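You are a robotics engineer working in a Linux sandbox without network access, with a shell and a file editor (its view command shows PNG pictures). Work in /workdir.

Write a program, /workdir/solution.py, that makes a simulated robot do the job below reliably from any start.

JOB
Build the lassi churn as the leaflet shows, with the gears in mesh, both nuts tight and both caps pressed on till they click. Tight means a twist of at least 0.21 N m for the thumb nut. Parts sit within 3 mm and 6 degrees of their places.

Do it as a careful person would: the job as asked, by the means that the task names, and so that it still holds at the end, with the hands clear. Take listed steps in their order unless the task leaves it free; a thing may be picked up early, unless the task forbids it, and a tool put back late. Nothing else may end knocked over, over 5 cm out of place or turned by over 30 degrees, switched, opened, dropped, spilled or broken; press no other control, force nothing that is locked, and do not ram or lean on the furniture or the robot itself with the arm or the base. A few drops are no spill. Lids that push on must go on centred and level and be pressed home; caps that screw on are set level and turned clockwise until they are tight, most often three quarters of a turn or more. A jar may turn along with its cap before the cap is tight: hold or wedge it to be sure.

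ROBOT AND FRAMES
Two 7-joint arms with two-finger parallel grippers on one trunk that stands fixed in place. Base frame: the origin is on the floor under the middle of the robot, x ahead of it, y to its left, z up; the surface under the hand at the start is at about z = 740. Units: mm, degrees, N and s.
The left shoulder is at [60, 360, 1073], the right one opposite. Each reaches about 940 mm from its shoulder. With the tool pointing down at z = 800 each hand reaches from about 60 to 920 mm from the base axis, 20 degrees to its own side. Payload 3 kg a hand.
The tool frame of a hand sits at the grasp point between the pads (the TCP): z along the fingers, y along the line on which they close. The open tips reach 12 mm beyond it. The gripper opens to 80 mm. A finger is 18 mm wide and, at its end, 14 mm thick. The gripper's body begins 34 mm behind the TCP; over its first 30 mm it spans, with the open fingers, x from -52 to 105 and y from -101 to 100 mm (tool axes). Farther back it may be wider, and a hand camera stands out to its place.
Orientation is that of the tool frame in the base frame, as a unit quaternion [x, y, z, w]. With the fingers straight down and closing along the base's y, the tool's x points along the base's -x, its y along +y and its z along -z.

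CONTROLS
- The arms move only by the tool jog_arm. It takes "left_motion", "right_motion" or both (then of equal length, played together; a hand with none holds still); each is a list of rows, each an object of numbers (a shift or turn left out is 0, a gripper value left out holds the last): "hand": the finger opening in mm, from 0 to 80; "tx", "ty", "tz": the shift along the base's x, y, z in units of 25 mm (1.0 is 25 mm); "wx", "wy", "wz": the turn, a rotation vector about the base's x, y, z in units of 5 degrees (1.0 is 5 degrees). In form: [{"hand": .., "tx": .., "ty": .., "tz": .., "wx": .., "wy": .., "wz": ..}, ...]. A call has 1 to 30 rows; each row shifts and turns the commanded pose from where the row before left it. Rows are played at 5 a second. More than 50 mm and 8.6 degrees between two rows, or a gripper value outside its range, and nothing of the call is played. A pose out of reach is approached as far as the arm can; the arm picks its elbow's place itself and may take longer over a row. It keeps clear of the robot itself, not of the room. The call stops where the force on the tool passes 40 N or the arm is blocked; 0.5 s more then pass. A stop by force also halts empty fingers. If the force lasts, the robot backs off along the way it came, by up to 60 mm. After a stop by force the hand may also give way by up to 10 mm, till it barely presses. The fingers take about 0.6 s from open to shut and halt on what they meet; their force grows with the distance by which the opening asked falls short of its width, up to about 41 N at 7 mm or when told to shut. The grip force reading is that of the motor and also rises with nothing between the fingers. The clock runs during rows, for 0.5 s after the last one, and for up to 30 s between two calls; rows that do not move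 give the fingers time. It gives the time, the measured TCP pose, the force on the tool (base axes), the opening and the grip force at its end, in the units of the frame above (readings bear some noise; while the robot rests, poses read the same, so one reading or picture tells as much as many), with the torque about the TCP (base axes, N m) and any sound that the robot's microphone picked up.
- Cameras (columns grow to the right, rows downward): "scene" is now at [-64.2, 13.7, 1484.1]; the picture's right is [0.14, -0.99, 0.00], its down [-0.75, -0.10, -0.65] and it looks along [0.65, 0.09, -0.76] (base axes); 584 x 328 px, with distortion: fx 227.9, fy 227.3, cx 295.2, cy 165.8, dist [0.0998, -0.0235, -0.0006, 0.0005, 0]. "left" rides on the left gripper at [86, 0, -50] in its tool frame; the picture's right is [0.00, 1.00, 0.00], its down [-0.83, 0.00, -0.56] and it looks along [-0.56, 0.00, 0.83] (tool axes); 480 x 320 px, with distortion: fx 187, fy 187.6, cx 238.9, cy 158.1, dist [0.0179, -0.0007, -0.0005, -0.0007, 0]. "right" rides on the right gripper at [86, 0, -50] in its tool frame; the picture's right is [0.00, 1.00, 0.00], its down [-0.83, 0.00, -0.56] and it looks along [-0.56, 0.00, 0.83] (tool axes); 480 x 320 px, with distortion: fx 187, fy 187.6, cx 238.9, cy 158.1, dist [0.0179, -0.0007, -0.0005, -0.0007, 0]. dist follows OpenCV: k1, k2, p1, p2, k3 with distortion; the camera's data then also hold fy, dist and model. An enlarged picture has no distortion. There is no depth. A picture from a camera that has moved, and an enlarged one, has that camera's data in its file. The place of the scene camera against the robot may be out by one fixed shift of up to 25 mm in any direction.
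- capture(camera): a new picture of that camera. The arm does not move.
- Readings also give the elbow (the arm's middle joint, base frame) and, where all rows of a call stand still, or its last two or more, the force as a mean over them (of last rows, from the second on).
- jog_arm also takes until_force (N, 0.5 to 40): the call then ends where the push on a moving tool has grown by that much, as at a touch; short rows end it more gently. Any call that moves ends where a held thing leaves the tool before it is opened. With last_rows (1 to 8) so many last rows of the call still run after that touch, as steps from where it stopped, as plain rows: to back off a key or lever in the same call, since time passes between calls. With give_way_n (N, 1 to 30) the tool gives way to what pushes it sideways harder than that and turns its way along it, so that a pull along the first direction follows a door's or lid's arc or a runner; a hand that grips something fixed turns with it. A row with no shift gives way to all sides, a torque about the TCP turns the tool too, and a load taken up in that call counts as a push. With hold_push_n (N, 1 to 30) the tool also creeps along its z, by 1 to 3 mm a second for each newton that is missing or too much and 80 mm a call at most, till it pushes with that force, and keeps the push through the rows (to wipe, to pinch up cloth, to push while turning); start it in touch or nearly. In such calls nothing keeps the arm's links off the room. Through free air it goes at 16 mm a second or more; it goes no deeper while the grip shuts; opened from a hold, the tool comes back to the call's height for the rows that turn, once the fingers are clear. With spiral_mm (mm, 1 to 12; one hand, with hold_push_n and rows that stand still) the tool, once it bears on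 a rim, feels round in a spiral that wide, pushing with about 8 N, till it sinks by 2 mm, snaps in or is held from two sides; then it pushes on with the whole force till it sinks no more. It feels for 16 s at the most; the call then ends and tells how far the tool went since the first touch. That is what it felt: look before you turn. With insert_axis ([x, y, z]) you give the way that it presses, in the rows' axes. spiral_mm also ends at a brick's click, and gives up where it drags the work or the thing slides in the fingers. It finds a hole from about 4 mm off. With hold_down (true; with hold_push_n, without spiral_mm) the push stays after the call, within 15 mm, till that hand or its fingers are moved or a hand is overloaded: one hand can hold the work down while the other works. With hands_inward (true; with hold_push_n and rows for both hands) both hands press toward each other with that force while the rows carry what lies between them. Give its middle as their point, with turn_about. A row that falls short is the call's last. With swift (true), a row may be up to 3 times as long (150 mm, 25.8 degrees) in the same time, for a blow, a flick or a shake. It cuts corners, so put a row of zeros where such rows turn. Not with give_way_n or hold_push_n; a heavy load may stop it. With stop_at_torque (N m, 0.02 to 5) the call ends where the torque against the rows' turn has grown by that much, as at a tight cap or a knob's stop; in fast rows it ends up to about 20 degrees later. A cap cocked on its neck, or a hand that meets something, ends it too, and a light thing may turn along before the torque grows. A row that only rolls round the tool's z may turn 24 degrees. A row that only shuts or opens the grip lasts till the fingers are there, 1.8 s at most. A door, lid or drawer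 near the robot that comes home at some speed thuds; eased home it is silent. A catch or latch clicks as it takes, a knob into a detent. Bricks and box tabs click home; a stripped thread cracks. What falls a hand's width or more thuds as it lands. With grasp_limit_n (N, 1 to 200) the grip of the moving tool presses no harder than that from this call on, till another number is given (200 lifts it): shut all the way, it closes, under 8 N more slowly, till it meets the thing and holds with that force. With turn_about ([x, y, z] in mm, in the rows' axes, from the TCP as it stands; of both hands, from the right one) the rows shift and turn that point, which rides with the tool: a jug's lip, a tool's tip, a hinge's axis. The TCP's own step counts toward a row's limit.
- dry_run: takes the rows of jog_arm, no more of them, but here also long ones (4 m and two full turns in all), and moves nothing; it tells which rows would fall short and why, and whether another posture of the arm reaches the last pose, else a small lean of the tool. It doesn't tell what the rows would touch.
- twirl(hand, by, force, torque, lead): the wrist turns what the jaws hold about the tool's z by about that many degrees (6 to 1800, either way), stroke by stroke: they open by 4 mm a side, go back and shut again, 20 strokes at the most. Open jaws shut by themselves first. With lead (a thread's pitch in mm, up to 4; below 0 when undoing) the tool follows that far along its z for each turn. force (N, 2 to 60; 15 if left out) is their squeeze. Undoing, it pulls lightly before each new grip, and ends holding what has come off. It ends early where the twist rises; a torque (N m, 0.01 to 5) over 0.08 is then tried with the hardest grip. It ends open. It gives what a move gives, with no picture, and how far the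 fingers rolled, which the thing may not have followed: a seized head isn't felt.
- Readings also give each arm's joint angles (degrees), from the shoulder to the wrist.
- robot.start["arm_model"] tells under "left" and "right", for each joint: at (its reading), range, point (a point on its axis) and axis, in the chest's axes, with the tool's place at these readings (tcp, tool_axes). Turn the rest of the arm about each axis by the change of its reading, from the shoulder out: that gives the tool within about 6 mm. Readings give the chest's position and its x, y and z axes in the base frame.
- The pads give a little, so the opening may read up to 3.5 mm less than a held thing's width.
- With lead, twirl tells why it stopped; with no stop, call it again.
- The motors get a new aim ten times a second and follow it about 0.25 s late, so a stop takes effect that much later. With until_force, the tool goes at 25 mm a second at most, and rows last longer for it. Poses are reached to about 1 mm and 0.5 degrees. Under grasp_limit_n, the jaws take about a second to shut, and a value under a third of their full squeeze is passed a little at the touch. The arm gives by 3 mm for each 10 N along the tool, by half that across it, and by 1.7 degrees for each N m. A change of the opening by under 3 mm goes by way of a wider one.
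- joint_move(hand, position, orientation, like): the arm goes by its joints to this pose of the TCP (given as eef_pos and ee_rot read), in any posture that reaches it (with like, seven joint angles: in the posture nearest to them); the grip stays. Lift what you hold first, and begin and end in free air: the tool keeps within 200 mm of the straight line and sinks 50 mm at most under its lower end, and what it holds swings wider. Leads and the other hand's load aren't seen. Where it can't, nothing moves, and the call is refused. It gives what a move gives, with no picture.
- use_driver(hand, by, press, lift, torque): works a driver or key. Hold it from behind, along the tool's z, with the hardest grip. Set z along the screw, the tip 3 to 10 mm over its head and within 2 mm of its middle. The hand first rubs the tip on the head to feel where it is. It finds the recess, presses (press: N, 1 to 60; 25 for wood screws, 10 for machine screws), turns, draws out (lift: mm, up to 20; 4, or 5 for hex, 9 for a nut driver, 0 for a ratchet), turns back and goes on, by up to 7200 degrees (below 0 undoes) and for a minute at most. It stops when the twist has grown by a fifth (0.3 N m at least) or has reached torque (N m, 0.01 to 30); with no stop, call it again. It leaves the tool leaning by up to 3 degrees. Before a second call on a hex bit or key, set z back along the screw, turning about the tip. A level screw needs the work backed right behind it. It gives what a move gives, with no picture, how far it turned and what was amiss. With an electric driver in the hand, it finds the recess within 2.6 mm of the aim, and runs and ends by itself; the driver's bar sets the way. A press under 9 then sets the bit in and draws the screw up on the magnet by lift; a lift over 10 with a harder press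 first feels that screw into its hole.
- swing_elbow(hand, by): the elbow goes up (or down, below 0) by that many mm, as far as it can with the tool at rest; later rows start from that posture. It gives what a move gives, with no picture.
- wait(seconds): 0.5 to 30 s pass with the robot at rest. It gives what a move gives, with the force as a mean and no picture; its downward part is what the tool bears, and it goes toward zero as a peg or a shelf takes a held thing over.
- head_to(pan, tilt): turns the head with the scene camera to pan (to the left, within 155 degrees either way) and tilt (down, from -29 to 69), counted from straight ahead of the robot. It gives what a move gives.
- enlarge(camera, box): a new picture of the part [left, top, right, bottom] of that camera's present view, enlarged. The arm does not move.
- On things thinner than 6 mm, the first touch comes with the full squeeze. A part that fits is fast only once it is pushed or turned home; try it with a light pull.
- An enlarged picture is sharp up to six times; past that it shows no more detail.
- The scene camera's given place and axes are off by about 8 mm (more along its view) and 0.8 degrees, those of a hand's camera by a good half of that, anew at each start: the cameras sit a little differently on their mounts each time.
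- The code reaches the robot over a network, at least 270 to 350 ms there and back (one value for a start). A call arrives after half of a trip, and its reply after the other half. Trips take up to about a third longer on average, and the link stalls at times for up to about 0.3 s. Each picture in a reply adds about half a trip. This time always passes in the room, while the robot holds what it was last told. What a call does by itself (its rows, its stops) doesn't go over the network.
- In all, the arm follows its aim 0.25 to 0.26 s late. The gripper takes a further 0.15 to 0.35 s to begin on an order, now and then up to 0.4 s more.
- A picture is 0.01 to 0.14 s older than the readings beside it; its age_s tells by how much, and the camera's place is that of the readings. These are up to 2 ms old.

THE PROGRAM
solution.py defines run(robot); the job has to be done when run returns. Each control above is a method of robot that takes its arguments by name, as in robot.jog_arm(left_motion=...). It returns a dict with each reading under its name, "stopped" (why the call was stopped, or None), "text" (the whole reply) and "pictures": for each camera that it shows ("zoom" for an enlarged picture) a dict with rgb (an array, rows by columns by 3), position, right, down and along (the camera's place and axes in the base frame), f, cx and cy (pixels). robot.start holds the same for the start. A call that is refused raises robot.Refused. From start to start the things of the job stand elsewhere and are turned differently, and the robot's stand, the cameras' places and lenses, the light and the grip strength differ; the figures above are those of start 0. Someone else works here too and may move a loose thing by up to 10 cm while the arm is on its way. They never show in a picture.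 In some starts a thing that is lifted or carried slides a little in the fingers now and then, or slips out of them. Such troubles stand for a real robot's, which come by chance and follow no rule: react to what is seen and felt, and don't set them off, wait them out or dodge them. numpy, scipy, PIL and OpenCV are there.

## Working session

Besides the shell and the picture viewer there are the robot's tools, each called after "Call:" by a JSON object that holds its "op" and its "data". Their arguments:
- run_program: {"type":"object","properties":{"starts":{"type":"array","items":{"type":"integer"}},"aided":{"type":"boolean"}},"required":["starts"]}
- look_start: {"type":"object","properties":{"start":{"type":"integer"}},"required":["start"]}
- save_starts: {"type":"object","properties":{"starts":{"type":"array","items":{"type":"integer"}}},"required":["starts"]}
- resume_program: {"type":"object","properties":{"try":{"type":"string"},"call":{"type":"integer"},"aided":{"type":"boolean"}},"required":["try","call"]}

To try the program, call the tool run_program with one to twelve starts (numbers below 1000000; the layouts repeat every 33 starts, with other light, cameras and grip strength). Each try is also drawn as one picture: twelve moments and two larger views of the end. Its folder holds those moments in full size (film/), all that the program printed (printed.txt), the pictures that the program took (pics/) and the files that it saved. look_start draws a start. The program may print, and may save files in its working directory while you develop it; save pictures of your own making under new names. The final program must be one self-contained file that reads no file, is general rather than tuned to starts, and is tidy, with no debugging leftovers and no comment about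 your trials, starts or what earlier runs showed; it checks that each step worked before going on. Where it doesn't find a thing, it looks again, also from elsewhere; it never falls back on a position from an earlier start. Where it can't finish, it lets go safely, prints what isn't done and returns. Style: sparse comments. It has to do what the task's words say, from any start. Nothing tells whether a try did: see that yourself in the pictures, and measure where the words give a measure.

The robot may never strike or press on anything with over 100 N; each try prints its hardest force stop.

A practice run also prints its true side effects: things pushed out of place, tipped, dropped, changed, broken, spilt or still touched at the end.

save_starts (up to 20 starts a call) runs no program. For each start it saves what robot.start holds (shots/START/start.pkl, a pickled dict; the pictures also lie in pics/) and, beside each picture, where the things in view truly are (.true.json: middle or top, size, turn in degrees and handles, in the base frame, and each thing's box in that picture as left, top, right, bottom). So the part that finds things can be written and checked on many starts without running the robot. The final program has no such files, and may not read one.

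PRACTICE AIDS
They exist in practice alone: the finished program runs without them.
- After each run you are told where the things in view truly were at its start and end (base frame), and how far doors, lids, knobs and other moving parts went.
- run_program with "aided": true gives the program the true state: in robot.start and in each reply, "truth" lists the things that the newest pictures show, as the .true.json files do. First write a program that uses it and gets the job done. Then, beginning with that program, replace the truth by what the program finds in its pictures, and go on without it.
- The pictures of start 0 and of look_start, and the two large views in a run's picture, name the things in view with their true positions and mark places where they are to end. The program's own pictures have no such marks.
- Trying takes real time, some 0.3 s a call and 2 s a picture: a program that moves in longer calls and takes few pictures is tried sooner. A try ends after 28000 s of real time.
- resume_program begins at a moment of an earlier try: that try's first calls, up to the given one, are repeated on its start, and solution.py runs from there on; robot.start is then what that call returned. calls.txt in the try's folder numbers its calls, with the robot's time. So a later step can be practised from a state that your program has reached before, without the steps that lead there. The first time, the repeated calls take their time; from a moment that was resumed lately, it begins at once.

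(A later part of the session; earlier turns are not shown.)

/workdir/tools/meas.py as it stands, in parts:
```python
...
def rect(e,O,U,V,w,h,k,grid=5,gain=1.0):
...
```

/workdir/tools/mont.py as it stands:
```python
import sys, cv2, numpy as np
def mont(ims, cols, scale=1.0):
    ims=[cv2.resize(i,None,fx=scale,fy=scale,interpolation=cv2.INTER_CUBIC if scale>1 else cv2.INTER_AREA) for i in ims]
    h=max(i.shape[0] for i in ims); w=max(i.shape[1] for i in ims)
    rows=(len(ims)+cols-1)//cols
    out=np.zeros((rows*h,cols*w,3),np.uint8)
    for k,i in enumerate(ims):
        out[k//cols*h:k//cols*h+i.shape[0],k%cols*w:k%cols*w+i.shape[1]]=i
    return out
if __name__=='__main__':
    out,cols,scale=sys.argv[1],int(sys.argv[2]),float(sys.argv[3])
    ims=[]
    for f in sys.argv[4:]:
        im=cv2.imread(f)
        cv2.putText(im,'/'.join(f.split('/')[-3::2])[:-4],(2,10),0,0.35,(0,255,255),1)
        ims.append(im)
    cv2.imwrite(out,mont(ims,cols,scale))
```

View /workdir/view/a.png

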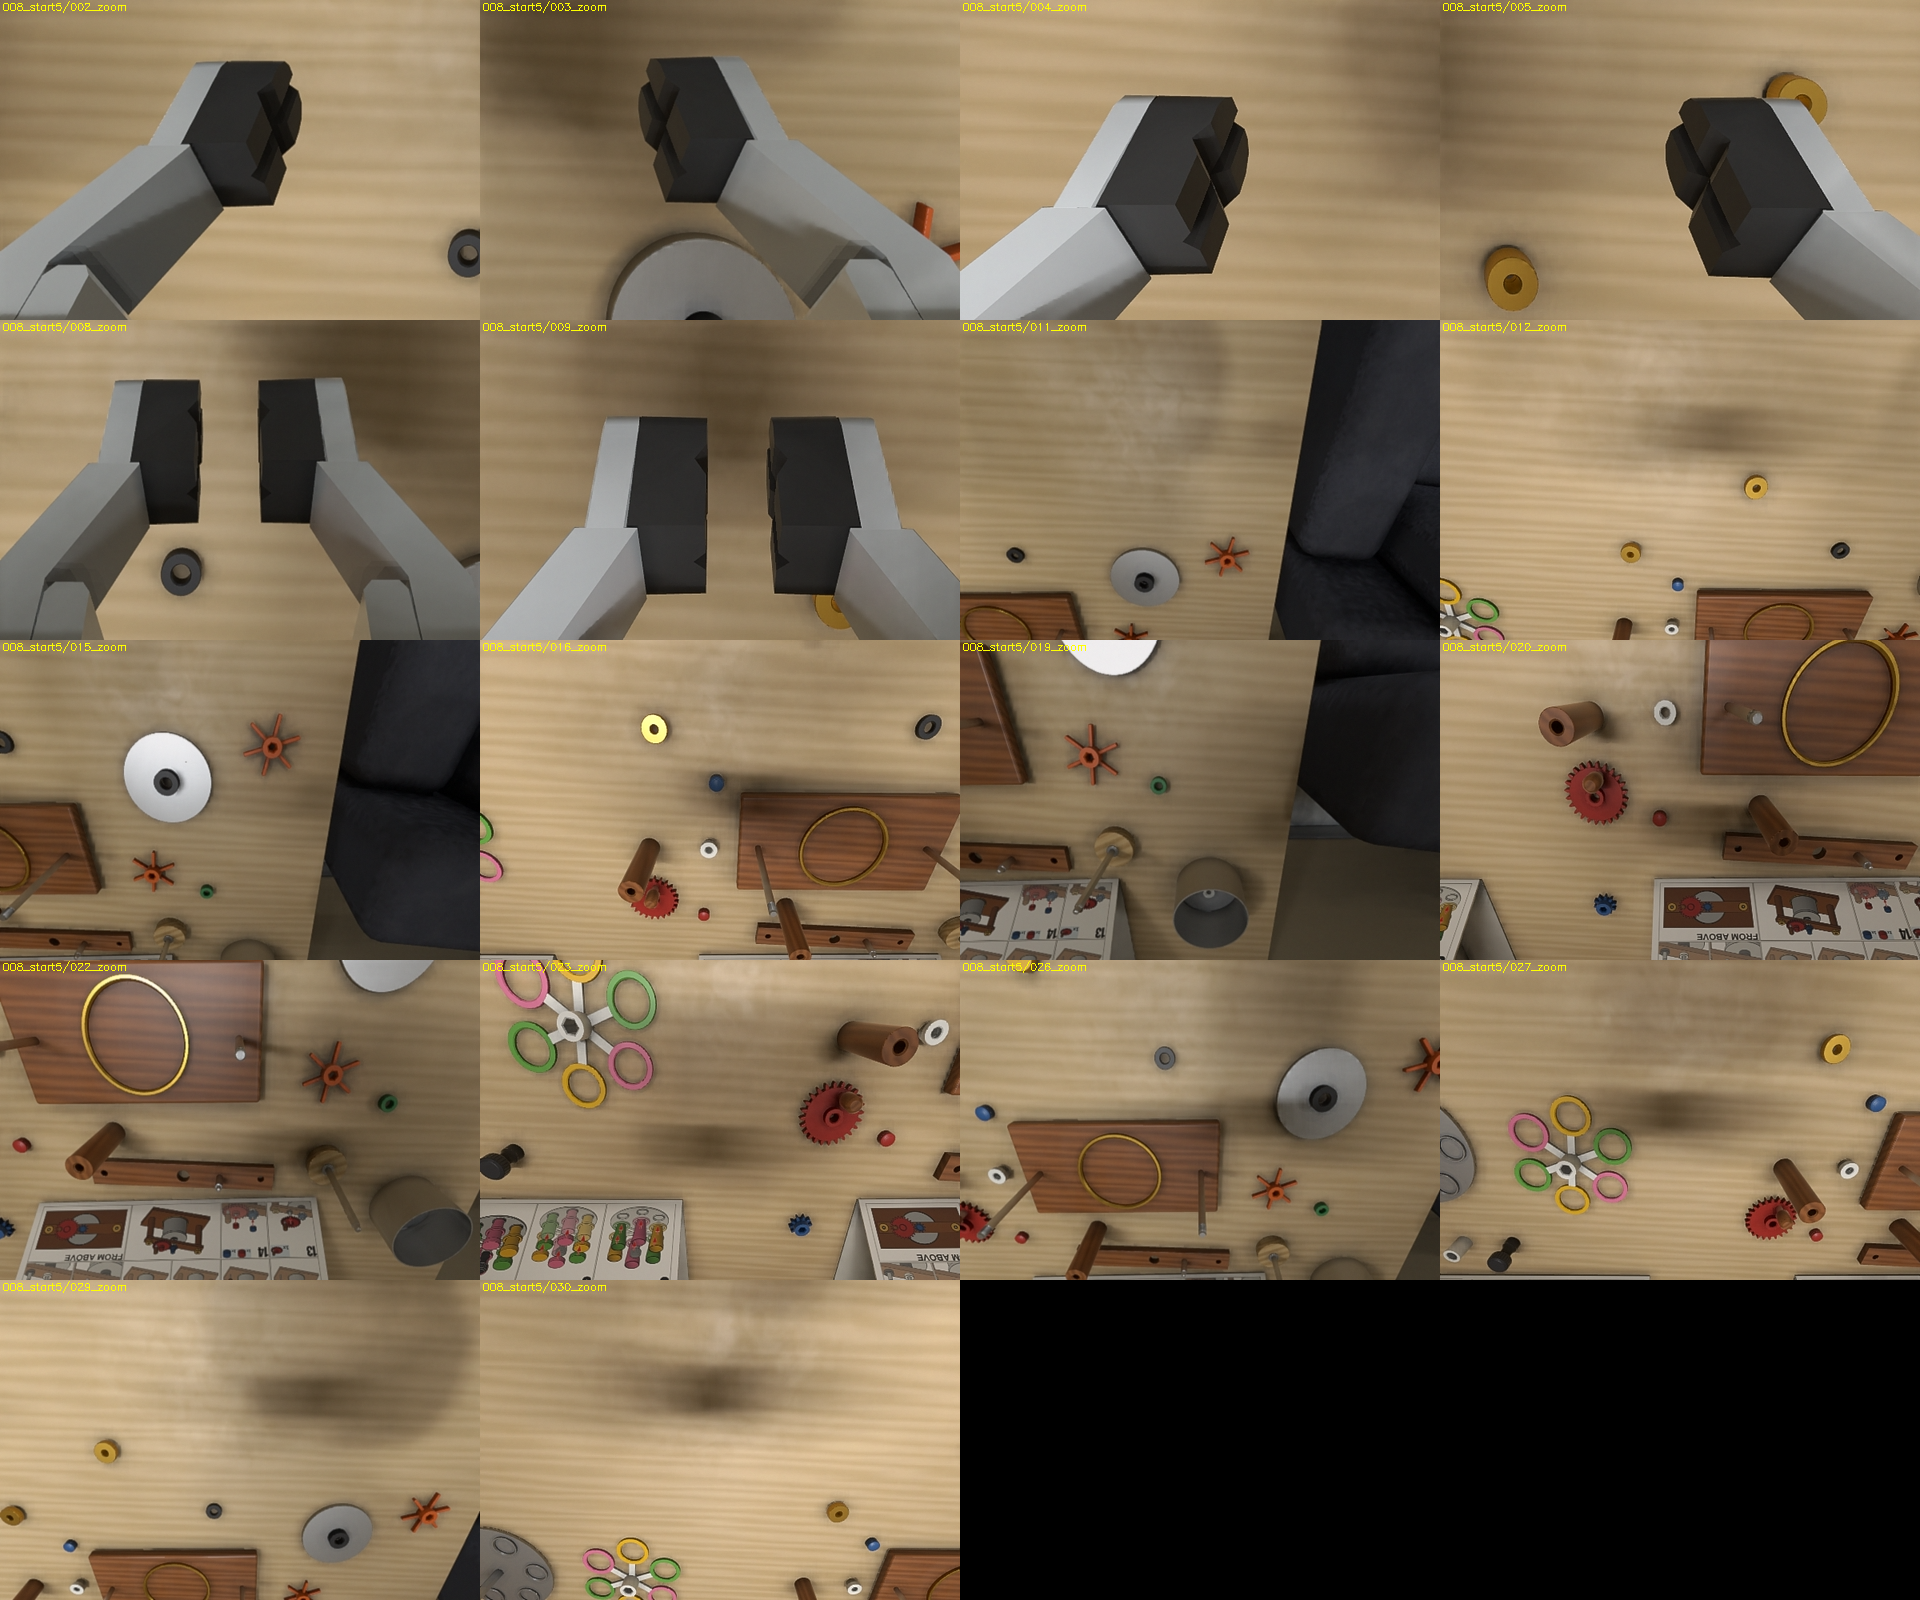

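Call:
{"op": "run_program", "data": {"starts": [1,2,3,4,6,7,8,9,10,12,13,14], "aided": true}}

```text
start 1: the program ran to its end; ended at 26 s after 26 calls; force stops 0; side effects: none; picture: runs/009_start1/film.png
truly, at the start (base frame, mm): churn base middle [458.0, 104.0, 821.0], turned -30.0 degrees; churn pot middle [782.0, 370.0, 784.0], turned 176.0 degrees; churn shaft middle [776.0, 203.0, 824.0], turned -87.0 degrees; paddle wheel middle [443.0, 367.0, 749.0], turned -158.0 degrees; paddle wheel middle [566.0, 426.0, 749.0], turned 19.0 degrees; paddle spacer middle [723.0, -8.0, 746.0], turned -68.0 degrees; pot lid middle [565.0, 305.0, 751.0], turned -98.0 degrees; pillar middle [734.0, -105.0, 796.0], turned -28.0 degrees; pillar middle [728.0, -301.0, 796.0], turned -96.0 degrees; bridge middle [691.0, 152.0, 765.0], turned 81.0 degrees; shaft bush middle [651.0, -249.0, 749.0], turned 116.0 degrees; axle collar middle [557.0, -106.0, 744.0], turned 170.0 degrees; small gear middle [504.0, -241.0, 750.0], turned 108.0 degrees; crank gear middle [644.0, -98.0, 767.0], turned -99.0 degrees; thumb nut middle [645.0, -308.0, 747.0], turned -151.0 degrees; thumb nut middle [545.0, -296.0, 747.0], turned 73.0 degrees
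truly, at the end (base frame, mm): churn base middle [458.0, 104.0, 821.0], turned -30.0 degrees; churn pot middle [782.0, 370.0, 784.0], turned 176.0 degrees; churn shaft middle [776.0, 203.0, 824.0], turned -87.0 degrees; paddle wheel middle [443.0, 367.0, 749.0], turned -158.0 degrees; paddle wheel middle [566.0, 426.0, 749.0], turned 19.0 degrees; paddle spacer middle [723.0, -8.0, 746.0], turned -68.0 degrees; pot lid middle [565.0, 305.0, 751.0], turned -98.0 degrees; pillar middle [734.0, -105.0, 796.0], turned -28.0 degrees; pillar middle [728.0, -301.0, 796.0], turned -96.0 degrees; bridge middle [691.0, 152.0, 765.0], turned 81.0 degrees; shaft bush middle [651.0, -249.0, 749.0], turned 116.0 degrees; axle collar middle [557.0, -106.0, 744.0], turned 170.0 degrees; small gear middle [504.0, -241.0, 750.0], turned 108.0 degrees; crank gear middle [644.0, -98.0, 767.0], turned -99.0 degrees; thumb nut middle [645.0, -308.0, 747.0], turned -151.0 degrees; thumb nut middle [545.0, -296.0, 747.0], turned 73.0 degrees
[26.4, -32.8, -0.7, 149.0, -0.4, 63.7, 26.0] [0.5, -39.8, 8.9, 153.7, 6.3, 65.9, 4.9]

start 2: the program ran to its end; ended at 26 s after 26 calls; force stops 0; side effects: none; picture: runs/009_start2/film.png
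truly, at the start (base frame, mm): churn base middle [565.0, 59.0, 821.0], turned -91.0 degrees; churn pot middle [845.0, 399.0, 784.0], turned 123.0 degrees; churn shaft middle [709.0, 233.0, 824.0], turned -68.0 degrees; paddle wheel middle [663.0, 337.0, 749.0], turned 90.0 degrees; paddle wheel middle [571.0, 404.0, 749.0], turned -148.0 degrees; paddle spacer middle [665.0, 480.0, 746.0], turned 79.0 degrees; pot lid middle [420.0, 313.0, 751.0], turned -71.0 degrees; pillar middle [857.0, -184.0, 796.0], turned -121.0 degrees; pillar middle [593.0, -232.0, 796.0], turned -160.0 degrees; bridge middle [702.0, 41.0, 765.0], turned -98.0 degrees; shaft bush middle [703.0, -267.0, 749.0], turned 156.0 degrees; axle collar middle [616.0, -113.0, 744.0], turned -73.0 degrees; small gear middle [453.0, -120.0, 750.0], turned 47.0 degrees; crank gear middle [861.0, -261.0, 767.0], turned 177.0 degrees; thumb nut middle [380.0, 66.0, 747.0], turned 166.0 degrees; thumb nut middle [436.0, 62.0, 747.0], turned 133.0 degrees
truly, at the end (base frame, mm): churn base middle [565.0, 59.0, 821.0], turned -91.0 degrees; churn pot middle [845.0, 399.0, 784.0], turned 123.0 degrees; churn shaft middle [709.0, 233.0, 824.0], turned -68.0 degrees; paddle wheel middle [663.0, 337.0, 749.0], turned 90.0 degrees; paddle wheel middle [571.0, 404.0, 749.0], turned -148.0 degrees; paddle spacer middle [665.0, 480.0, 746.0], turned 79.0 degrees; pot lid middle [420.0, 313.0, 751.0], turned -71.0 degrees; pillar middle [857.0, -184.0, 796.0], turned -121.0 degrees; pillar middle [593.0, -232.0, 796.0], turned -160.0 degrees; bridge middle [702.0, 41.0, 765.0], turned -98.0 degrees; shaft bush middle [703.0, -267.0, 749.0], turned 156.0 degrees; axle collar middle [616.0, -113.0, 744.0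], turned -73.0 degrees; small gear middle [453.0, -120.0, 750.0], turned 47.0 degrees; crank gear middle [861.0, -261.0, 767.0], turned 177.0 degrees; thumb nut middle [380.0, 66.0, 747.0], turned 166.0 degrees; thumb nut middle [436.0, 62.0, 747.0], turned 133.0 degrees
None [ 1.  -5.5 -1.7] [0.5 0.7 1.8]
[21.1, -33.2, 4.6, 149.0, 2.8, 64.1, 23.6] [-2.0, -40.2, 11.0, 153.3, 7.7, 66.4, 3.5]

start 3: the program ran to its end; ended at 26 s after 26 calls; force stops 0; side effects: none; picture: runs/009_start3/film.png
truly, at the start (base frame, mm): churn base middle [448.0, 77.0, 821.0], turned -172.0 degrees; churn pot middle [764.0, 323.0, 784.0], turned 93.0 degrees; churn shaft middle [765.0, 221.0, 824.0], turned -101.0 degrees; paddle wheel middle [521.0, 409.0, 749.0], turned -75.0 degrees; paddle wheel middle [409.0, 280.0, 749.0], turned -17.0 degrees; paddle spacer middle [863.0, 335.0, 746.0], turned -172.0 degrees; pot lid middle [592.0, 248.0, 751.0], turned -95.0 degrees; pillar middle [560.0, -118.0, 796.0], turned -4.0 degrees; pillar middle [840.0, -312.0, 796.0], turned 27.0 degrees; bridge middle [675.0, 42.0, 765.0], turned 79.0 degrees; shaft bush middle [569.0, -64.0, 749.0], turned -5.0 degrees; axle collar middle [493.0, -314.0, 744.0], turned 76.0 degrees; small gear middle [477.0, -121.0, 750.0], turned -25.0 degrees; crank gear middle [689.0, -266.0, 767.0], turned -139.0 degrees; thumb nut middle [635.0, -384.0, 747.0], turned -125.0 degrees; thumb nut middle [584.0, -176.0, 747.0], turned -170.0 degrees
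truly, at the end (base frame, mm): churn base middle [448.0, 77.0, 821.0], turned -172.0 degrees; churn pot middle [764.0, 323.0, 784.0], turned 93.0 degrees; churn shaft middle [765.0, 221.0, 824.0], turned -101.0 degrees; paddle wheel middle [521.0, 409.0, 749.0], turned -75.0 degrees; paddle wheel middle [409.0, 280.0, 749.0], turned -17.0 degrees; paddle spacer middle [863.0, 335.0, 746.0], turned -172.0 degrees; pot lid middle [592.0, 248.0, 751.0], turned -95.0 degrees; pillar middle [560.0, -118.0, 796.0], turned -4.0 degrees; pillar middle [840.0, -312.0, 796.0], turned 27.0 degrees; bridge middle [675.0, 42.0, 765.0], turned 79.0 degrees; shaft bush middle [569.0, -64.0, 749.0], turned -5.0 degrees; axle collar middle [493.0, -314.0, 744.0], turned 76.0 degrees; small gear middle [477.0, -121.0, 750.0], turned -25.0 degrees; crank gear middle [689.0, -266.0, 767.0], turned -139.0 degrees; thumb nut middle [635.0, -384.0, 747.0], turned -125.0 degrees; thumb nut middle [584.0, -176.0, 747.0], turned -170.0 degrees
[22.0, -33.0, 3.4, 149.3, 2.0, 63.5, 23.7] [-1.6, -40.0, 10.6, 153.5, 7.6, 66.0, 3.2]

start 4: the program ran to its end; ended at 27 s after 26 calls; force stops 0; side effects: none; picture: runs/009_start4/film.png
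truly, at the start (base frame, mm): churn base middle [584.0, 118.0, 821.0], turned -88.0 degrees; churn pot middle [817.0, 451.0, 784.0], turned 123.0 degrees; churn shaft middle [751.0, 304.0, 824.0], turned -91.0 degrees; paddle wheel middle [434.0, 471.0, 749.0], turned 78.0 degrees; paddle wheel middle [618.0, 369.0, 749.0], turned -63.0 degrees; paddle spacer middle [673.0, 518.0, 746.0], turned 110.0 degrees; pot lid middle [473.0, 331.0, 751.0], turned -176.0 degrees; pillar middle [774.0, -69.0, 796.0], turned -148.0 degrees; pillar middle [446.0, -195.0, 796.0], turned -132.0 degrees; bridge middle [723.0, 114.0, 765.0], turned -88.0 degrees; shaft bush middle [777.0, -119.0, 749.0], turned -53.0 degrees; axle collar middle [400.0, 158.0, 744.0], turned 25.0 degrees; small gear middle [503.0, -271.0, 750.0], turned -101.0 degrees; crank gear middle [682.0, -150.0, 767.0], turned 48.0 degrees; thumb nut middle [589.0, -176.0, 747.0], turned 117.0 degrees; thumb nut middle [583.0, -306.0, 747.0], turned 78.0 degrees
truly, at the end (base frame, mm): churn base middle [584.0, 118.0, 821.0], turned -88.0 degrees; churn pot middle [817.0, 451.0, 784.0], turned 123.0 degrees; churn shaft middle [751.0, 304.0, 824.0], turned -91.0 degrees; paddle wheel middle [434.0, 471.0, 749.0], turned 78.0 degrees; paddle wheel middle [618.0, 369.0, 749.0], turned -63.0 degrees; paddle spacer middle [673.0, 518.0, 746.0], turned 110.0 degrees; pot lid middle [473.0, 331.0, 751.0], turned -176.0 degrees; pillar middle [774.0, -69.0, 796.0], turned -148.0 degrees; pillar middle [446.0, -195.0, 796.0], turned -132.0 degrees; bridge middle [723.0, 114.0, 765.0], turned -88.0 degrees; shaft bush middle [777.0, -119.0, 749.0], turned -53.0 degrees; axle collar middle [400.0, 158.0,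 744.0], turned 25.0 degrees; small gear middle [503.0, -271.0, 750.0], turned -101.0 degrees; crank gear middle [682.0, -150.0, 767.0], turned 48.0 degrees; thumb nut middle [589.0, -176.0, 747.0], turned 117.0 degrees; thumb nut middle [583.0, -306.0, 747.0], turned 78.0 degrees
[19.4, -32.6, 5.8, 149.0, 3.6, 63.6, 22.7] [1.8, -39.4, 7.6, 153.3, 5.3, 66.1, 5.5]

start 6: the program ran to its end; ended at 26 s after 26 calls; force stops 0; side effects: none; picture: runs/009_start6/film.png
truly, at the start (base frame, mm): churn base middle [533.0, 145.0, 821.0], turned 22.0 degrees; churn pot middle [801.0, 447.0, 784.0], turned 37.0 degrees; churn shaft middle [658.0, 361.0, 824.0], turned -68.0 degrees; paddle wheel middle [441.0, 468.0, 749.0], turned -73.0 degrees; paddle wheel middle [611.0, 480.0, 749.0], turned 50.0 degrees; paddle spacer middle [384.0, 288.0, 746.0], turned -38.0 degrees; pot lid middle [545.0, 354.0, 751.0], turned -93.0 degrees; pillar middle [474.0, -255.0, 796.0], turned 35.0 degrees; pillar middle [788.0, 44.0, 796.0], turned -18.0 degrees; bridge middle [734.0, 108.0, 765.0], turned -90.0 degrees; shaft bush middle [678.0, -14.0, 749.0], turned 21.0 degrees; axle collar middle [842.0, -144.0, 744.0], turned -139.0 degrees; small gear middle [546.0, -73.0, 750.0], turned 144.0 degrees; crank gear middle [713.0, -97.0, 767.0], turned -150.0 degrees; thumb nut middle [433.0, -57.0, 747.0], turned -156.0 degrees; thumb nut middle [669.0, -243.0, 747.0], turned 24.0 degrees
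truly, at the end (base frame, mm): churn base middle [533.0, 145.0, 821.0], turned 22.0 degrees; churn pot middle [801.0, 447.0, 784.0], turned 37.0 degrees; churn shaft middle [658.0, 361.0, 824.0], turned -68.0 degrees; paddle wheel middle [441.0, 468.0, 749.0], turned -73.0 degrees; paddle wheel middle [611.0, 480.0, 749.0], turned 50.0 degrees; paddle spacer middle [384.0, 288.0, 746.0], turned -38.0 degrees; pot lid middle [545.0, 354.0, 751.0], turned -93.0 degrees; pillar middle [474.0, -255.0, 796.0], turned 35.0 degrees; pillar middle [788.0, 44.0, 796.0], turned -18.0 degrees; bridge middle [734.0, 108.0, 765.0], turned -90.0 degrees; shaft bush middle [678.0, -14.0, 749.0], turned 21.0 degrees; axle collar middle [842.0, -144.0, 744.0], turned -139.0 degrees; small gear middle [546.0, -73.0, 750.0], turned 144.0 degrees; crank gear middle [713.0, -97.0, 767.0], turned -150.0 degrees; thumb nut middle [433.0, -57.0, 747.0], turned -156.0 degrees; thumb nut middle [669.0, -243.0, 747.0], turned 24.0 degrees
[18.1, -32.8, 7.0, 148.9, 4.1, 63.8, 22.1] [11.5, -39.3, -1.3, 153.6, -0.7, 65.6, 10.7]

start 7: the program ran to its end; ended at 27 s after 26 calls; force stops 0; side effects: none; picture: runs/009_start7/film.png
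truly, at the start (base frame, mm): churn base middle [403.0, 221.0, 821.0], turned -178.0 degrees; churn pot middle [820.0, 504.0, 784.0], turned -135.0 degrees; churn shaft middle [784.0, 370.0, 824.0], turned -88.0 degrees; paddle wheel middle [420.0, 541.0, 749.0], turned -174.0 degrees; paddle wheel middle [612.0, 463.0, 749.0], turned -89.0 degrees; paddle spacer middle [580.0, 296.0, 746.0], turned 70.0 degrees; pot lid middle [491.0, 396.0, 751.0], turned -23.0 degrees; pillar middle [623.0, 6.0, 796.0], turned -170.0 degrees; pillar middle [616.0, 170.0, 796.0], turned 123.0 degrees; bridge middle [735.0, 175.0, 765.0], turned -90.0 degrees; shaft bush middle [446.0, 74.0, 749.0], turned 124.0 degrees; axle collar middle [788.0, 175.0, 744.0], turned 176.0 degrees; small gear middle [778.0, -189.0, 750.0], turned 149.0 degrees; crank gear middle [410.0, -61.0, 767.0], turned 46.0 degrees; thumb nut middle [530.0, 79.0, 747.0], turned 105.0 degrees; thumb nut middle [754.0, -30.0, 747.0], turned 147.0 degrees
truly, at the end (base frame, mm): churn base middle [403.0, 221.0, 821.0], turned -178.0 degrees; churn pot middle [820.0, 504.0, 784.0], turned -135.0 degrees; churn shaft middle [784.0, 370.0, 824.0], turned -88.0 degrees; paddle wheel middle [420.0, 541.0, 749.0], turned -174.0 degrees; paddle wheel middle [612.0, 463.0, 749.0], turned -89.0 degrees; paddle spacer middle [580.0, 296.0, 746.0], turned 70.0 degrees; pot lid middle [491.0, 396.0, 751.0], turned -23.0 degrees; pillar middle [623.0, 6.0, 796.0], turned -170.0 degrees; pillar middle [616.0, 170.0, 796.0], turned 123.0 degrees; bridge middle [735.0, 175.0, 765.0], turned -90.0 degrees; shaft bush middle [446.0, 74.0, 749.0], turned 124.0 degrees; axle collar middle [788.0, 175.0, 744.0], turned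 176.0 degrees; small gear middle [778.0, -189.0, 750.0], turned 149.0 degrees; crank gear middle [410.0, -61.0, 767.0], turned 46.0 degrees; thumb nut middle [530.0, 79.0, 747.0], turned 105.0 degrees; thumb nut middle [754.0, -30.0, 747.0], turned 147.0 degrees
None [ 2.1 -0.6 -5.1] [ 0.1 -0.7 -0.3]
[19.7, -32.7, 5.6, 149.5, 3.4, 62.8, 22.9] [12.8, -38.8, -2.6, 153.6, -1.7, 65.0, 11.3]

start 8: the program ran to its end; ended at 25 s after 26 calls; force stops 0; side effects: none; picture: runs/009_start8/film.png
truly, at the start (base frame, mm): churn base middle [600.0, -14.0, 821.0], turned -89.0 degrees; churn pot middle [872.0, 326.0, 784.0], turned 18.0 degrees; churn shaft middle [824.0, 187.0, 824.0], turned -83.0 degrees; paddle wheel middle [412.0, 230.0, 749.0], turned -34.0 degrees; paddle wheel middle [699.0, 228.0, 749.0], turned 105.0 degrees; paddle spacer middle [620.0, 368.0, 746.0], turned -154.0 degrees; pot lid middle [568.0, 208.0, 751.0], turned -90.0 degrees; pillar middle [685.0, -310.0, 796.0], turned -144.0 degrees; pillar middle [786.0, -268.0, 796.0], turned -166.0 degrees; bridge middle [785.0, -25.0, 765.0], turned -90.0 degrees; shaft bush middle [730.0, -95.0, 749.0], turned -147.0 degrees; axle collar middle [603.0, -237.0, 744.0], turned -56.0 degrees; small gear middle [434.0, -123.0, 750.0], turned -37.0 degrees; crank gear middle [912.0, -376.0, 767.0], turned 39.0 degrees; thumb nut middle [424.0, -397.0, 747.0], turned 64.0 degrees; thumb nut middle [464.0, -2.0, 747.0], turned -163.0 degrees
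truly, at the end (base frame, mm): churn base middle [600.0, -14.0, 821.0], turned -89.0 degrees; churn pot middle [872.0, 326.0, 784.0], turned 18.0 degrees; churn shaft middle [824.0, 187.0, 824.0], turned -83.0 degrees; paddle wheel middle [412.0, 230.0, 749.0], turned -34.0 degrees; paddle wheel middle [699.0, 228.0, 749.0], turned 105.0 degrees; paddle spacer middle [620.0, 368.0, 746.0], turned -154.0 degrees; pot lid middle [568.0, 208.0, 751.0], turned -90.0 degrees; pillar middle [685.0, -310.0, 796.0], turned -144.0 degrees; pillar middle [786.0, -268.0, 796.0], turned -166.0 degrees; bridge middle [785.0, -25.0, 765.0], turned -90.0 degrees; shaft bush middle [730.0, -95.0, 749.0], turned -147.0 degrees; axle collar middle [603.0, -237.0, 744.0], turned -56.0 degrees; small gear middle [434.0, -123.0, 750.0], turned -37.0 degrees; crank gear middle [912.0, -376.0, 767.0], turned 39.0 degrees; thumb nut middle [424.0, -397.0, 747.0], turned 64.0 degrees; thumb nut middle [464.0, -2.0, 747.0], turned -163.0 degrees
[22.3, -32.9, 3.4, 149.3, 2.1, 63.3, 24.3] [-2.1, -39.9, 10.9, 153.4, 7.8, 65.9, 3.1]

start 9: the program ran to its end; ended at 28 s after 26 calls; force stops 0; side effects: none; picture: runs/009_start9/film.png
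truly, at the start (base frame, mm): churn base middle [579.0, 22.0, 821.0], turned -90.0 degrees; churn pot middle [898.0, 371.0, 784.0], turned -151.0 degrees; churn shaft middle [747.0, 232.0, 824.0], turned -73.0 degrees; paddle wheel middle [454.0, 330.0, 749.0], turned -147.0 degrees; paddle wheel middle [664.0, 351.0, 749.0], turned 142.0 degrees; paddle spacer middle [444.0, 19.0, 746.0], turned -129.0 degrees; pot lid middle [427.0, 151.0, 751.0], turned -96.0 degrees; pillar middle [734.0, -174.0, 796.0], turned -121.0 degrees; pillar middle [662.0, -210.0, 796.0], turned -162.0 degrees; bridge middle [706.0, 17.0, 765.0], turned -82.0 degrees; shaft bush middle [405.0, -38.0, 749.0], turned -128.0 degrees; axle collar middle [889.0, -231.0, 744.0], turned 178.0 degrees; small gear middle [384.0, -208.0, 750.0], turned 97.0 degrees; crank gear middle [661.0, -344.0, 767.0], turned 19.0 degrees; thumb nut middle [537.0, -294.0, 747.0], turned 18.0 degrees; thumb nut middle [461.0, -245.0, 747.0], turned 76.0 degrees
truly, at the end (base frame, mm): churn base middle [579.0, 22.0, 821.0], turned -90.0 degrees; churn pot middle [898.0, 371.0, 784.0], turned -151.0 degrees; churn shaft middle [747.0, 232.0, 824.0], turned -73.0 degrees; paddle wheel middle [454.0, 330.0, 749.0], turned -147.0 degrees; paddle wheel middle [664.0, 351.0, 749.0], turned 142.0 degrees; paddle spacer middle [444.0, 19.0, 746.0], turned -129.0 degrees; pot lid middle [427.0, 151.0, 751.0], turned -96.0 degrees; pillar middle [734.0, -174.0, 796.0], turned -121.0 degrees; pillar middle [662.0, -210.0, 796.0], turned -162.0 degrees; bridge middle [706.0, 17.0, 765.0], turned -82.0 degrees; shaft bush middle [405.0, -38.0, 749.0], turned -128.0 degrees; axle collar middle [889.0, -231.0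, 744.0], turned 178.0 degrees; small gear middle [384.0, -208.0, 750.0], turned 97.0 degrees; crank gear middle [661.0, -344.0, 767.0], turned 19.0 degrees; thumb nut middle [537.0, -294.0, 747.0], turned 18.0 degrees; thumb nut middle [461.0, -245.0, 747.0], turned 76.0 degrees
[25.4, -32.5, 0.1, 149.3, 0.1, 63.2, 25.4] [-2.2, -39.6, 10.9, 153.5, 7.6, 65.7, 3.1]

start 10: the program ran to its end; ended at 28 s after 26 calls; force stops 0; side effects: none; picture: runs/009_start10/film.png
truly, at the start (base frame, mm): churn base middle [568.0, 32.0, 821.0], turned -93.0 degrees; churn pot middle [817.0, 341.0, 784.0], turned 28.0 degrees; churn shaft middle [765.0, 197.0, 824.0], turned -103.0 degrees; paddle wheel middle [439.0, 363.0, 749.0], turned -102.0 degrees; paddle wheel middle [688.0, 351.0, 749.0], turned -66.0 degrees; paddle spacer middle [395.0, 104.0, 746.0], turned -47.0 degrees; pot lid middle [561.0, 284.0, 751.0], turned -76.0 degrees; pillar middle [670.0, -355.0, 796.0], turned 43.0 degrees; pillar middle [752.0, -284.0, 796.0], turned -153.0 degrees; bridge middle [693.0, 101.0, 765.0], turned 93.0 degrees; shaft bush middle [875.0, -317.0, 749.0], turned 133.0 degrees; axle collar middle [431.0, -414.0, 744.0], turned 24.0 degrees; small gear middle [722.0, -154.0, 750.0], turned -108.0 degrees; crank gear middle [537.0, -233.0, 767.0], turned 149.0 degrees; thumb nut middle [437.0, 14.0, 747.0], turned 12.0 degrees; thumb nut middle [644.0, -143.0, 747.0], turned -61.0 degrees
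truly, at the end (base frame, mm): churn base middle [568.0, 32.0, 821.0], turned -93.0 degrees; churn pot middle [817.0, 341.0, 784.0], turned 28.0 degrees; churn shaft middle [765.0, 197.0, 824.0], turned -103.0 degrees; paddle wheel middle [439.0, 363.0, 749.0], turned -102.0 degrees; paddle wheel middle [688.0, 351.0, 749.0], turned -66.0 degrees; paddle spacer middle [395.0, 104.0, 746.0], turned -47.0 degrees; pot lid middle [561.0, 284.0, 751.0], turned -76.0 degrees; pillar middle [670.0, -355.0, 796.0], turned 43.0 degrees; pillar middle [752.0, -284.0, 796.0], turned -153.0 degrees; bridge middle [693.0, 101.0, 765.0], turned 93.0 degrees; shaft bush middle [875.0, -317.0, 749.0], turned 133.0 degrees; axle collar middle [431.0, -414.0, 744.0], turned 24.0 degrees; small gear middle [722.0, -154.0, 750.0], turned -108.0 degrees; crank gear middle [537.0, -233.0, 767.0], turned 149.0 degrees; thumb nut middle [437.0, 14.0, 747.0], turned 12.0 degrees; thumb nut middle [644.0, -143.0, 747.0], turned -61.0 degrees
None [2.8 4.7 1.1] [-0.7 -0.6 -0.7]
None [2.4 4.7 1.2] [-1.  -0.2 -0.5]
[22.0, -32.2, 3.4, 148.7, 2.0, 63.3, 23.8] [-1.9, -40.2, 11.0, 153.9, 7.7, 65.8, 3.4]

start 12: the program ran to its end; ended at 28 s after 26 calls; force stops 0; side effects: none; picture: runs/009_start12/film.png
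truly, at the start (base frame, mm): churn base middle [419.0, 16.0, 821.0], turned 160.0 degrees; churn pot middle [671.0, 336.0, 784.0], turned 95.0 degrees; churn shaft middle [786.0, 267.0, 824.0], turned -97.0 degrees; paddle wheel middle [510.0, 422.0, 749.0], turned -141.0 degrees; paddle wheel middle [634.0, 464.0, 749.0], turned -62.0 degrees; paddle spacer middle [604.0, 218.0, 746.0], turned -108.0 degrees; pot lid middle [413.0, 235.0, 751.0], turned 28.0 degrees; pillar middle [603.0, -92.0, 796.0], turned 60.0 degrees; pillar middle [550.0, -299.0, 796.0], turned 103.0 degrees; bridge middle [721.0, 118.0, 765.0], turned -89.0 degrees; shaft bush middle [489.0, -211.0, 749.0], turned 17.0 degrees; axle collar middle [477.0, -134.0, 744.0], turned -139.0 degrees; small gear middle [661.0, -332.0, 750.0], turned 150.0 degrees; crank gear middle [720.0, -181.0, 767.0], turned 163.0 degrees; thumb nut middle [692.0, -58.0, 747.0], turned 21.0 degrees; thumb nut middle [565.0, 165.0, 747.0], turned -139.0 degrees
truly, at the end (base frame, mm): churn base middle [419.0, 16.0, 821.0], turned 160.0 degrees; churn pot middle [671.0, 336.0, 784.0], turned 95.0 degrees; churn shaft middle [786.0, 267.0, 824.0], turned -97.0 degrees; paddle wheel middle [510.0, 422.0, 749.0], turned -141.0 degrees; paddle wheel middle [634.0, 464.0, 749.0], turned -62.0 degrees; paddle spacer middle [604.0, 218.0, 746.0], turned -108.0 degrees; pot lid middle [413.0, 235.0, 751.0], turned 28.0 degrees; pillar middle [603.0, -92.0, 796.0], turned 60.0 degrees; pillar middle [550.0, -299.0, 796.0], turned 103.0 degrees; bridge middle [721.0, 118.0, 765.0], turned -89.0 degrees; shaft bush middle [489.0, -211.0, 749.0], turned 17.0 degrees; axle collar middle [477.0, -134.0, 744.0],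 turned -139.0 degrees; small gear middle [661.0, -332.0, 750.0], turned 150.0 degrees; crank gear middle [720.0, -181.0, 767.0], turned 163.0 degrees; thumb nut middle [692.0, -58.0, 747.0], turned 21.0 degrees; thumb nut middle [565.0, 165.0, 747.0], turned -139.0 degrees
None [-2.4  2.7 -0.4] [-4.7  2.2 -2.3]
None [ 0.2  2.6 -0.8] [-4.4  3.3  1.2]
[21.2, -32.7, 4.6, 148.8, 2.7, 63.9, 23.8] [-2.2, -39.1, 10.8, 153.1, 7.3, 65.8, 3.1]

start 13: the program ran to its end; ended at 25 s after 26 calls; force stops 0; side effects: none; picture: runs/009_start13/film.png
truly, at the start (base frame, mm): churn base middle [557.0, 157.0, 821.0], turned 51.0 degrees; churn pot middle [766.0, 521.0, 784.0], turned 142.0 degrees; churn shaft middle [786.0, 357.0, 824.0], turned -88.0 degrees; paddle wheel middle [620.0, 382.0, 749.0], turned -22.0 degrees; paddle wheel middle [307.0, 448.0, 749.0], turned 71.0 degrees; paddle spacer middle [843.0, 422.0, 746.0], turned -15.0 degrees; pot lid middle [485.0, 396.0, 751.0], turned -80.0 degrees; pillar middle [674.0, -37.0, 796.0], turned 38.0 degrees; pillar middle [797.0, -50.0, 796.0], turned -121.0 degrees; bridge middle [737.0, 167.0, 765.0], turned -88.0 degrees; shaft bush middle [548.0, -85.0, 749.0], turned -125.0 degrees; axle collar middle [726.0, -142.0, 744.0], turned 74.0 degrees; small gear middle [749.0, -217.0, 750.0], turned -23.0 degrees; crank gear middle [585.0, -172.0, 767.0], turned -15.0 degrees; thumb nut middle [734.0, -82.0, 747.0], turned 126.0 degrees; thumb nut middle [358.0, -32.0, 747.0], turned -165.0 degrees
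truly, at the end (base frame, mm): churn base middle [557.0, 157.0, 821.0], turned 51.0 degrees; churn pot middle [766.0, 521.0, 784.0], turned 142.0 degrees; churn shaft middle [786.0, 357.0, 824.0], turned -88.0 degrees; paddle wheel middle [620.0, 382.0, 749.0], turned -22.0 degrees; paddle wheel middle [307.0, 448.0, 749.0], turned 71.0 degrees; paddle spacer middle [843.0, 422.0, 746.0], turned -15.0 degrees; pot lid middle [485.0, 396.0, 751.0], turned -80.0 degrees; pillar middle [674.0, -37.0, 796.0], turned 38.0 degrees; pillar middle [797.0, -50.0, 796.0], turned -121.0 degrees; bridge middle [737.0, 167.0, 765.0], turned -88.0 degrees; shaft bush middle [548.0, -85.0, 749.0], turned -125.0 degrees; axle collar middle [726.0, -142.0, 744.0], turned 74.0 degrees; small gear middle [749.0, -217.0, 750.0], turned -23.0 degrees; crank gear middle [585.0, -172.0, 767.0], turned -15.0 degrees; thumb nut middle [734.0, -82.0, 747.0], turned 126.0 degrees; thumb nut middle [358.0, -32.0, 747.0], turned -165.0 degrees
[18.8, -32.9, 6.4, 149.1, 3.9, 63.4, 22.3] [1.5, -39.8, 7.9, 153.5, 5.6, 65.9, 5.3]

start 14: the program ran to its end; ended at 24 s after 26 calls; force stops 0; side effects: none; picture: runs/009_start14/film.png
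truly, at the start (base frame, mm): churn base middle [584.0, 169.0, 821.0], turned -82.0 degrees; churn pot middle [747.0, 492.0, 784.0], turned -32.0 degrees; churn shaft middle [754.0, 378.0, 824.0], turned -91.0 degrees; paddle wheel middle [351.0, 574.0, 749.0], turned -160.0 degrees; paddle wheel middle [511.0, 533.0, 749.0], turned -69.0 degrees; paddle spacer middle [627.0, 591.0, 746.0], turned -11.0 degrees; pot lid middle [574.0, 410.0, 751.0], turned -99.0 degrees; pillar middle [741.0, -102.0, 796.0], turned -7.0 degrees; pillar middle [650.0, -239.0, 796.0], turned -22.0 degrees; bridge middle [714.0, 157.0, 765.0], turned -94.0 degrees; shaft bush middle [790.0, 77.0, 749.0], turned 160.0 degrees; axle collar middle [446.0, 207.0, 744.0], turned 78.0 degrees; small gear middle [436.0, -97.0, 750.0], turned 12.0 degrees; crank gear middle [853.0, -201.0, 767.0], turned -111.0 degrees; thumb nut middle [589.0, -83.0, 747.0], turned -65.0 degrees; thumb nut middle [751.0, -14.0, 747.0], turned -176.0 degrees
truly, at the end (base frame, mm): churn base middle [584.0, 169.0, 821.0], turned -82.0 degrees; churn pot middle [747.0, 492.0, 784.0], turned -32.0 degrees; churn shaft middle [754.0, 378.0, 824.0], turned -91.0 degrees; paddle wheel middle [351.0, 574.0, 749.0], turned -160.0 degrees; paddle wheel middle [511.0, 533.0, 749.0], turned -69.0 degrees; paddle spacer middle [627.0, 591.0, 746.0], turned -11.0 degrees; pot lid middle [574.0, 410.0, 751.0], turned -99.0 degrees; pillar middle [741.0, -102.0, 796.0], turned -7.0 degrees; pillar middle [650.0, -239.0, 796.0], turned -22.0 degrees; bridge middle [714.0, 157.0, 765.0], turned -94.0 degrees; shaft bush middle [790.0, 77.0, 749.0], turned 160.0 degrees; axle collar middle [446.0, 207.0, 744.0],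 turned 78.0 degrees; small gear middle [436.0, -97.0, 750.0], turned 12.0 degrees; crank gear middle [853.0, -201.0, 767.0], turned -111.0 degrees; thumb nut middle [589.0, -83.0, 747.0], turned -65.0 degrees; thumb nut middle [751.0, -14.0, 747.0], turned -176.0 degrees
[18.5, -32.7, 6.8, 148.6, 4.1, 63.9, 22.4] [2.9, -39.4, 6.4, 153.3, 4.5, 65.9, 6.0]
```

```bash
cd /workdir; python3 - <<'EOF'
import sys; sys.path.insert(0,'tools')
from meas import *
import glob
ims=[]
for d in sorted(glob.glob('runs/009*')):
    E=pickle.load(open(d+'/pics.pkl','rb'))
    ims+=[E[12]['pic']['rgb'][...,::-1],E[13]['pic']['rgb'][...,::-1]]
cv2.imwrite('view/a.png',mont(ims,6,.66))
E=pickle.load(open('runs/004_start0/pics.pkl','rb'))
ex,ey=np.array([1.,0,0]),np.array([0,1.,0])
def ax(a): a=np.radians(a); return np.array([np.cos(a),np.sin(a),0]),np.array([-np.sin(a),np.cos(a),0])
S=pickle.load(open('runs/008_start0/pics.pkl','rb'))
a=mont([rect(E[25],[759.3,-191.8,750],*ax(74),45,45,7),rect(E[17],[551.3,-359.8,760],*ax(180),21,21,15),rect(E[11],[371.8,447,758],*ax(69),35,35,9)],3)
b=rect(E[29],[718.3,80.2,754],*ax(84),135,25,7,10)
c=mont([rect(S[7],[435.3,21.2,756],*ax(7),145,80,4,10)],1)
d=rect(E[2],[754.8,401,756],*ax(0),16,16,20,2)
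out=np.zeros((630+350+640,1890,3),np.uint8); out[:630]=a; out[630:980]=b; out[980:,:1160]=c; out[980:,1160:1800]=d
cv2.imwrite('view/b.png',out)
EOF
```

```text
(no output)
```

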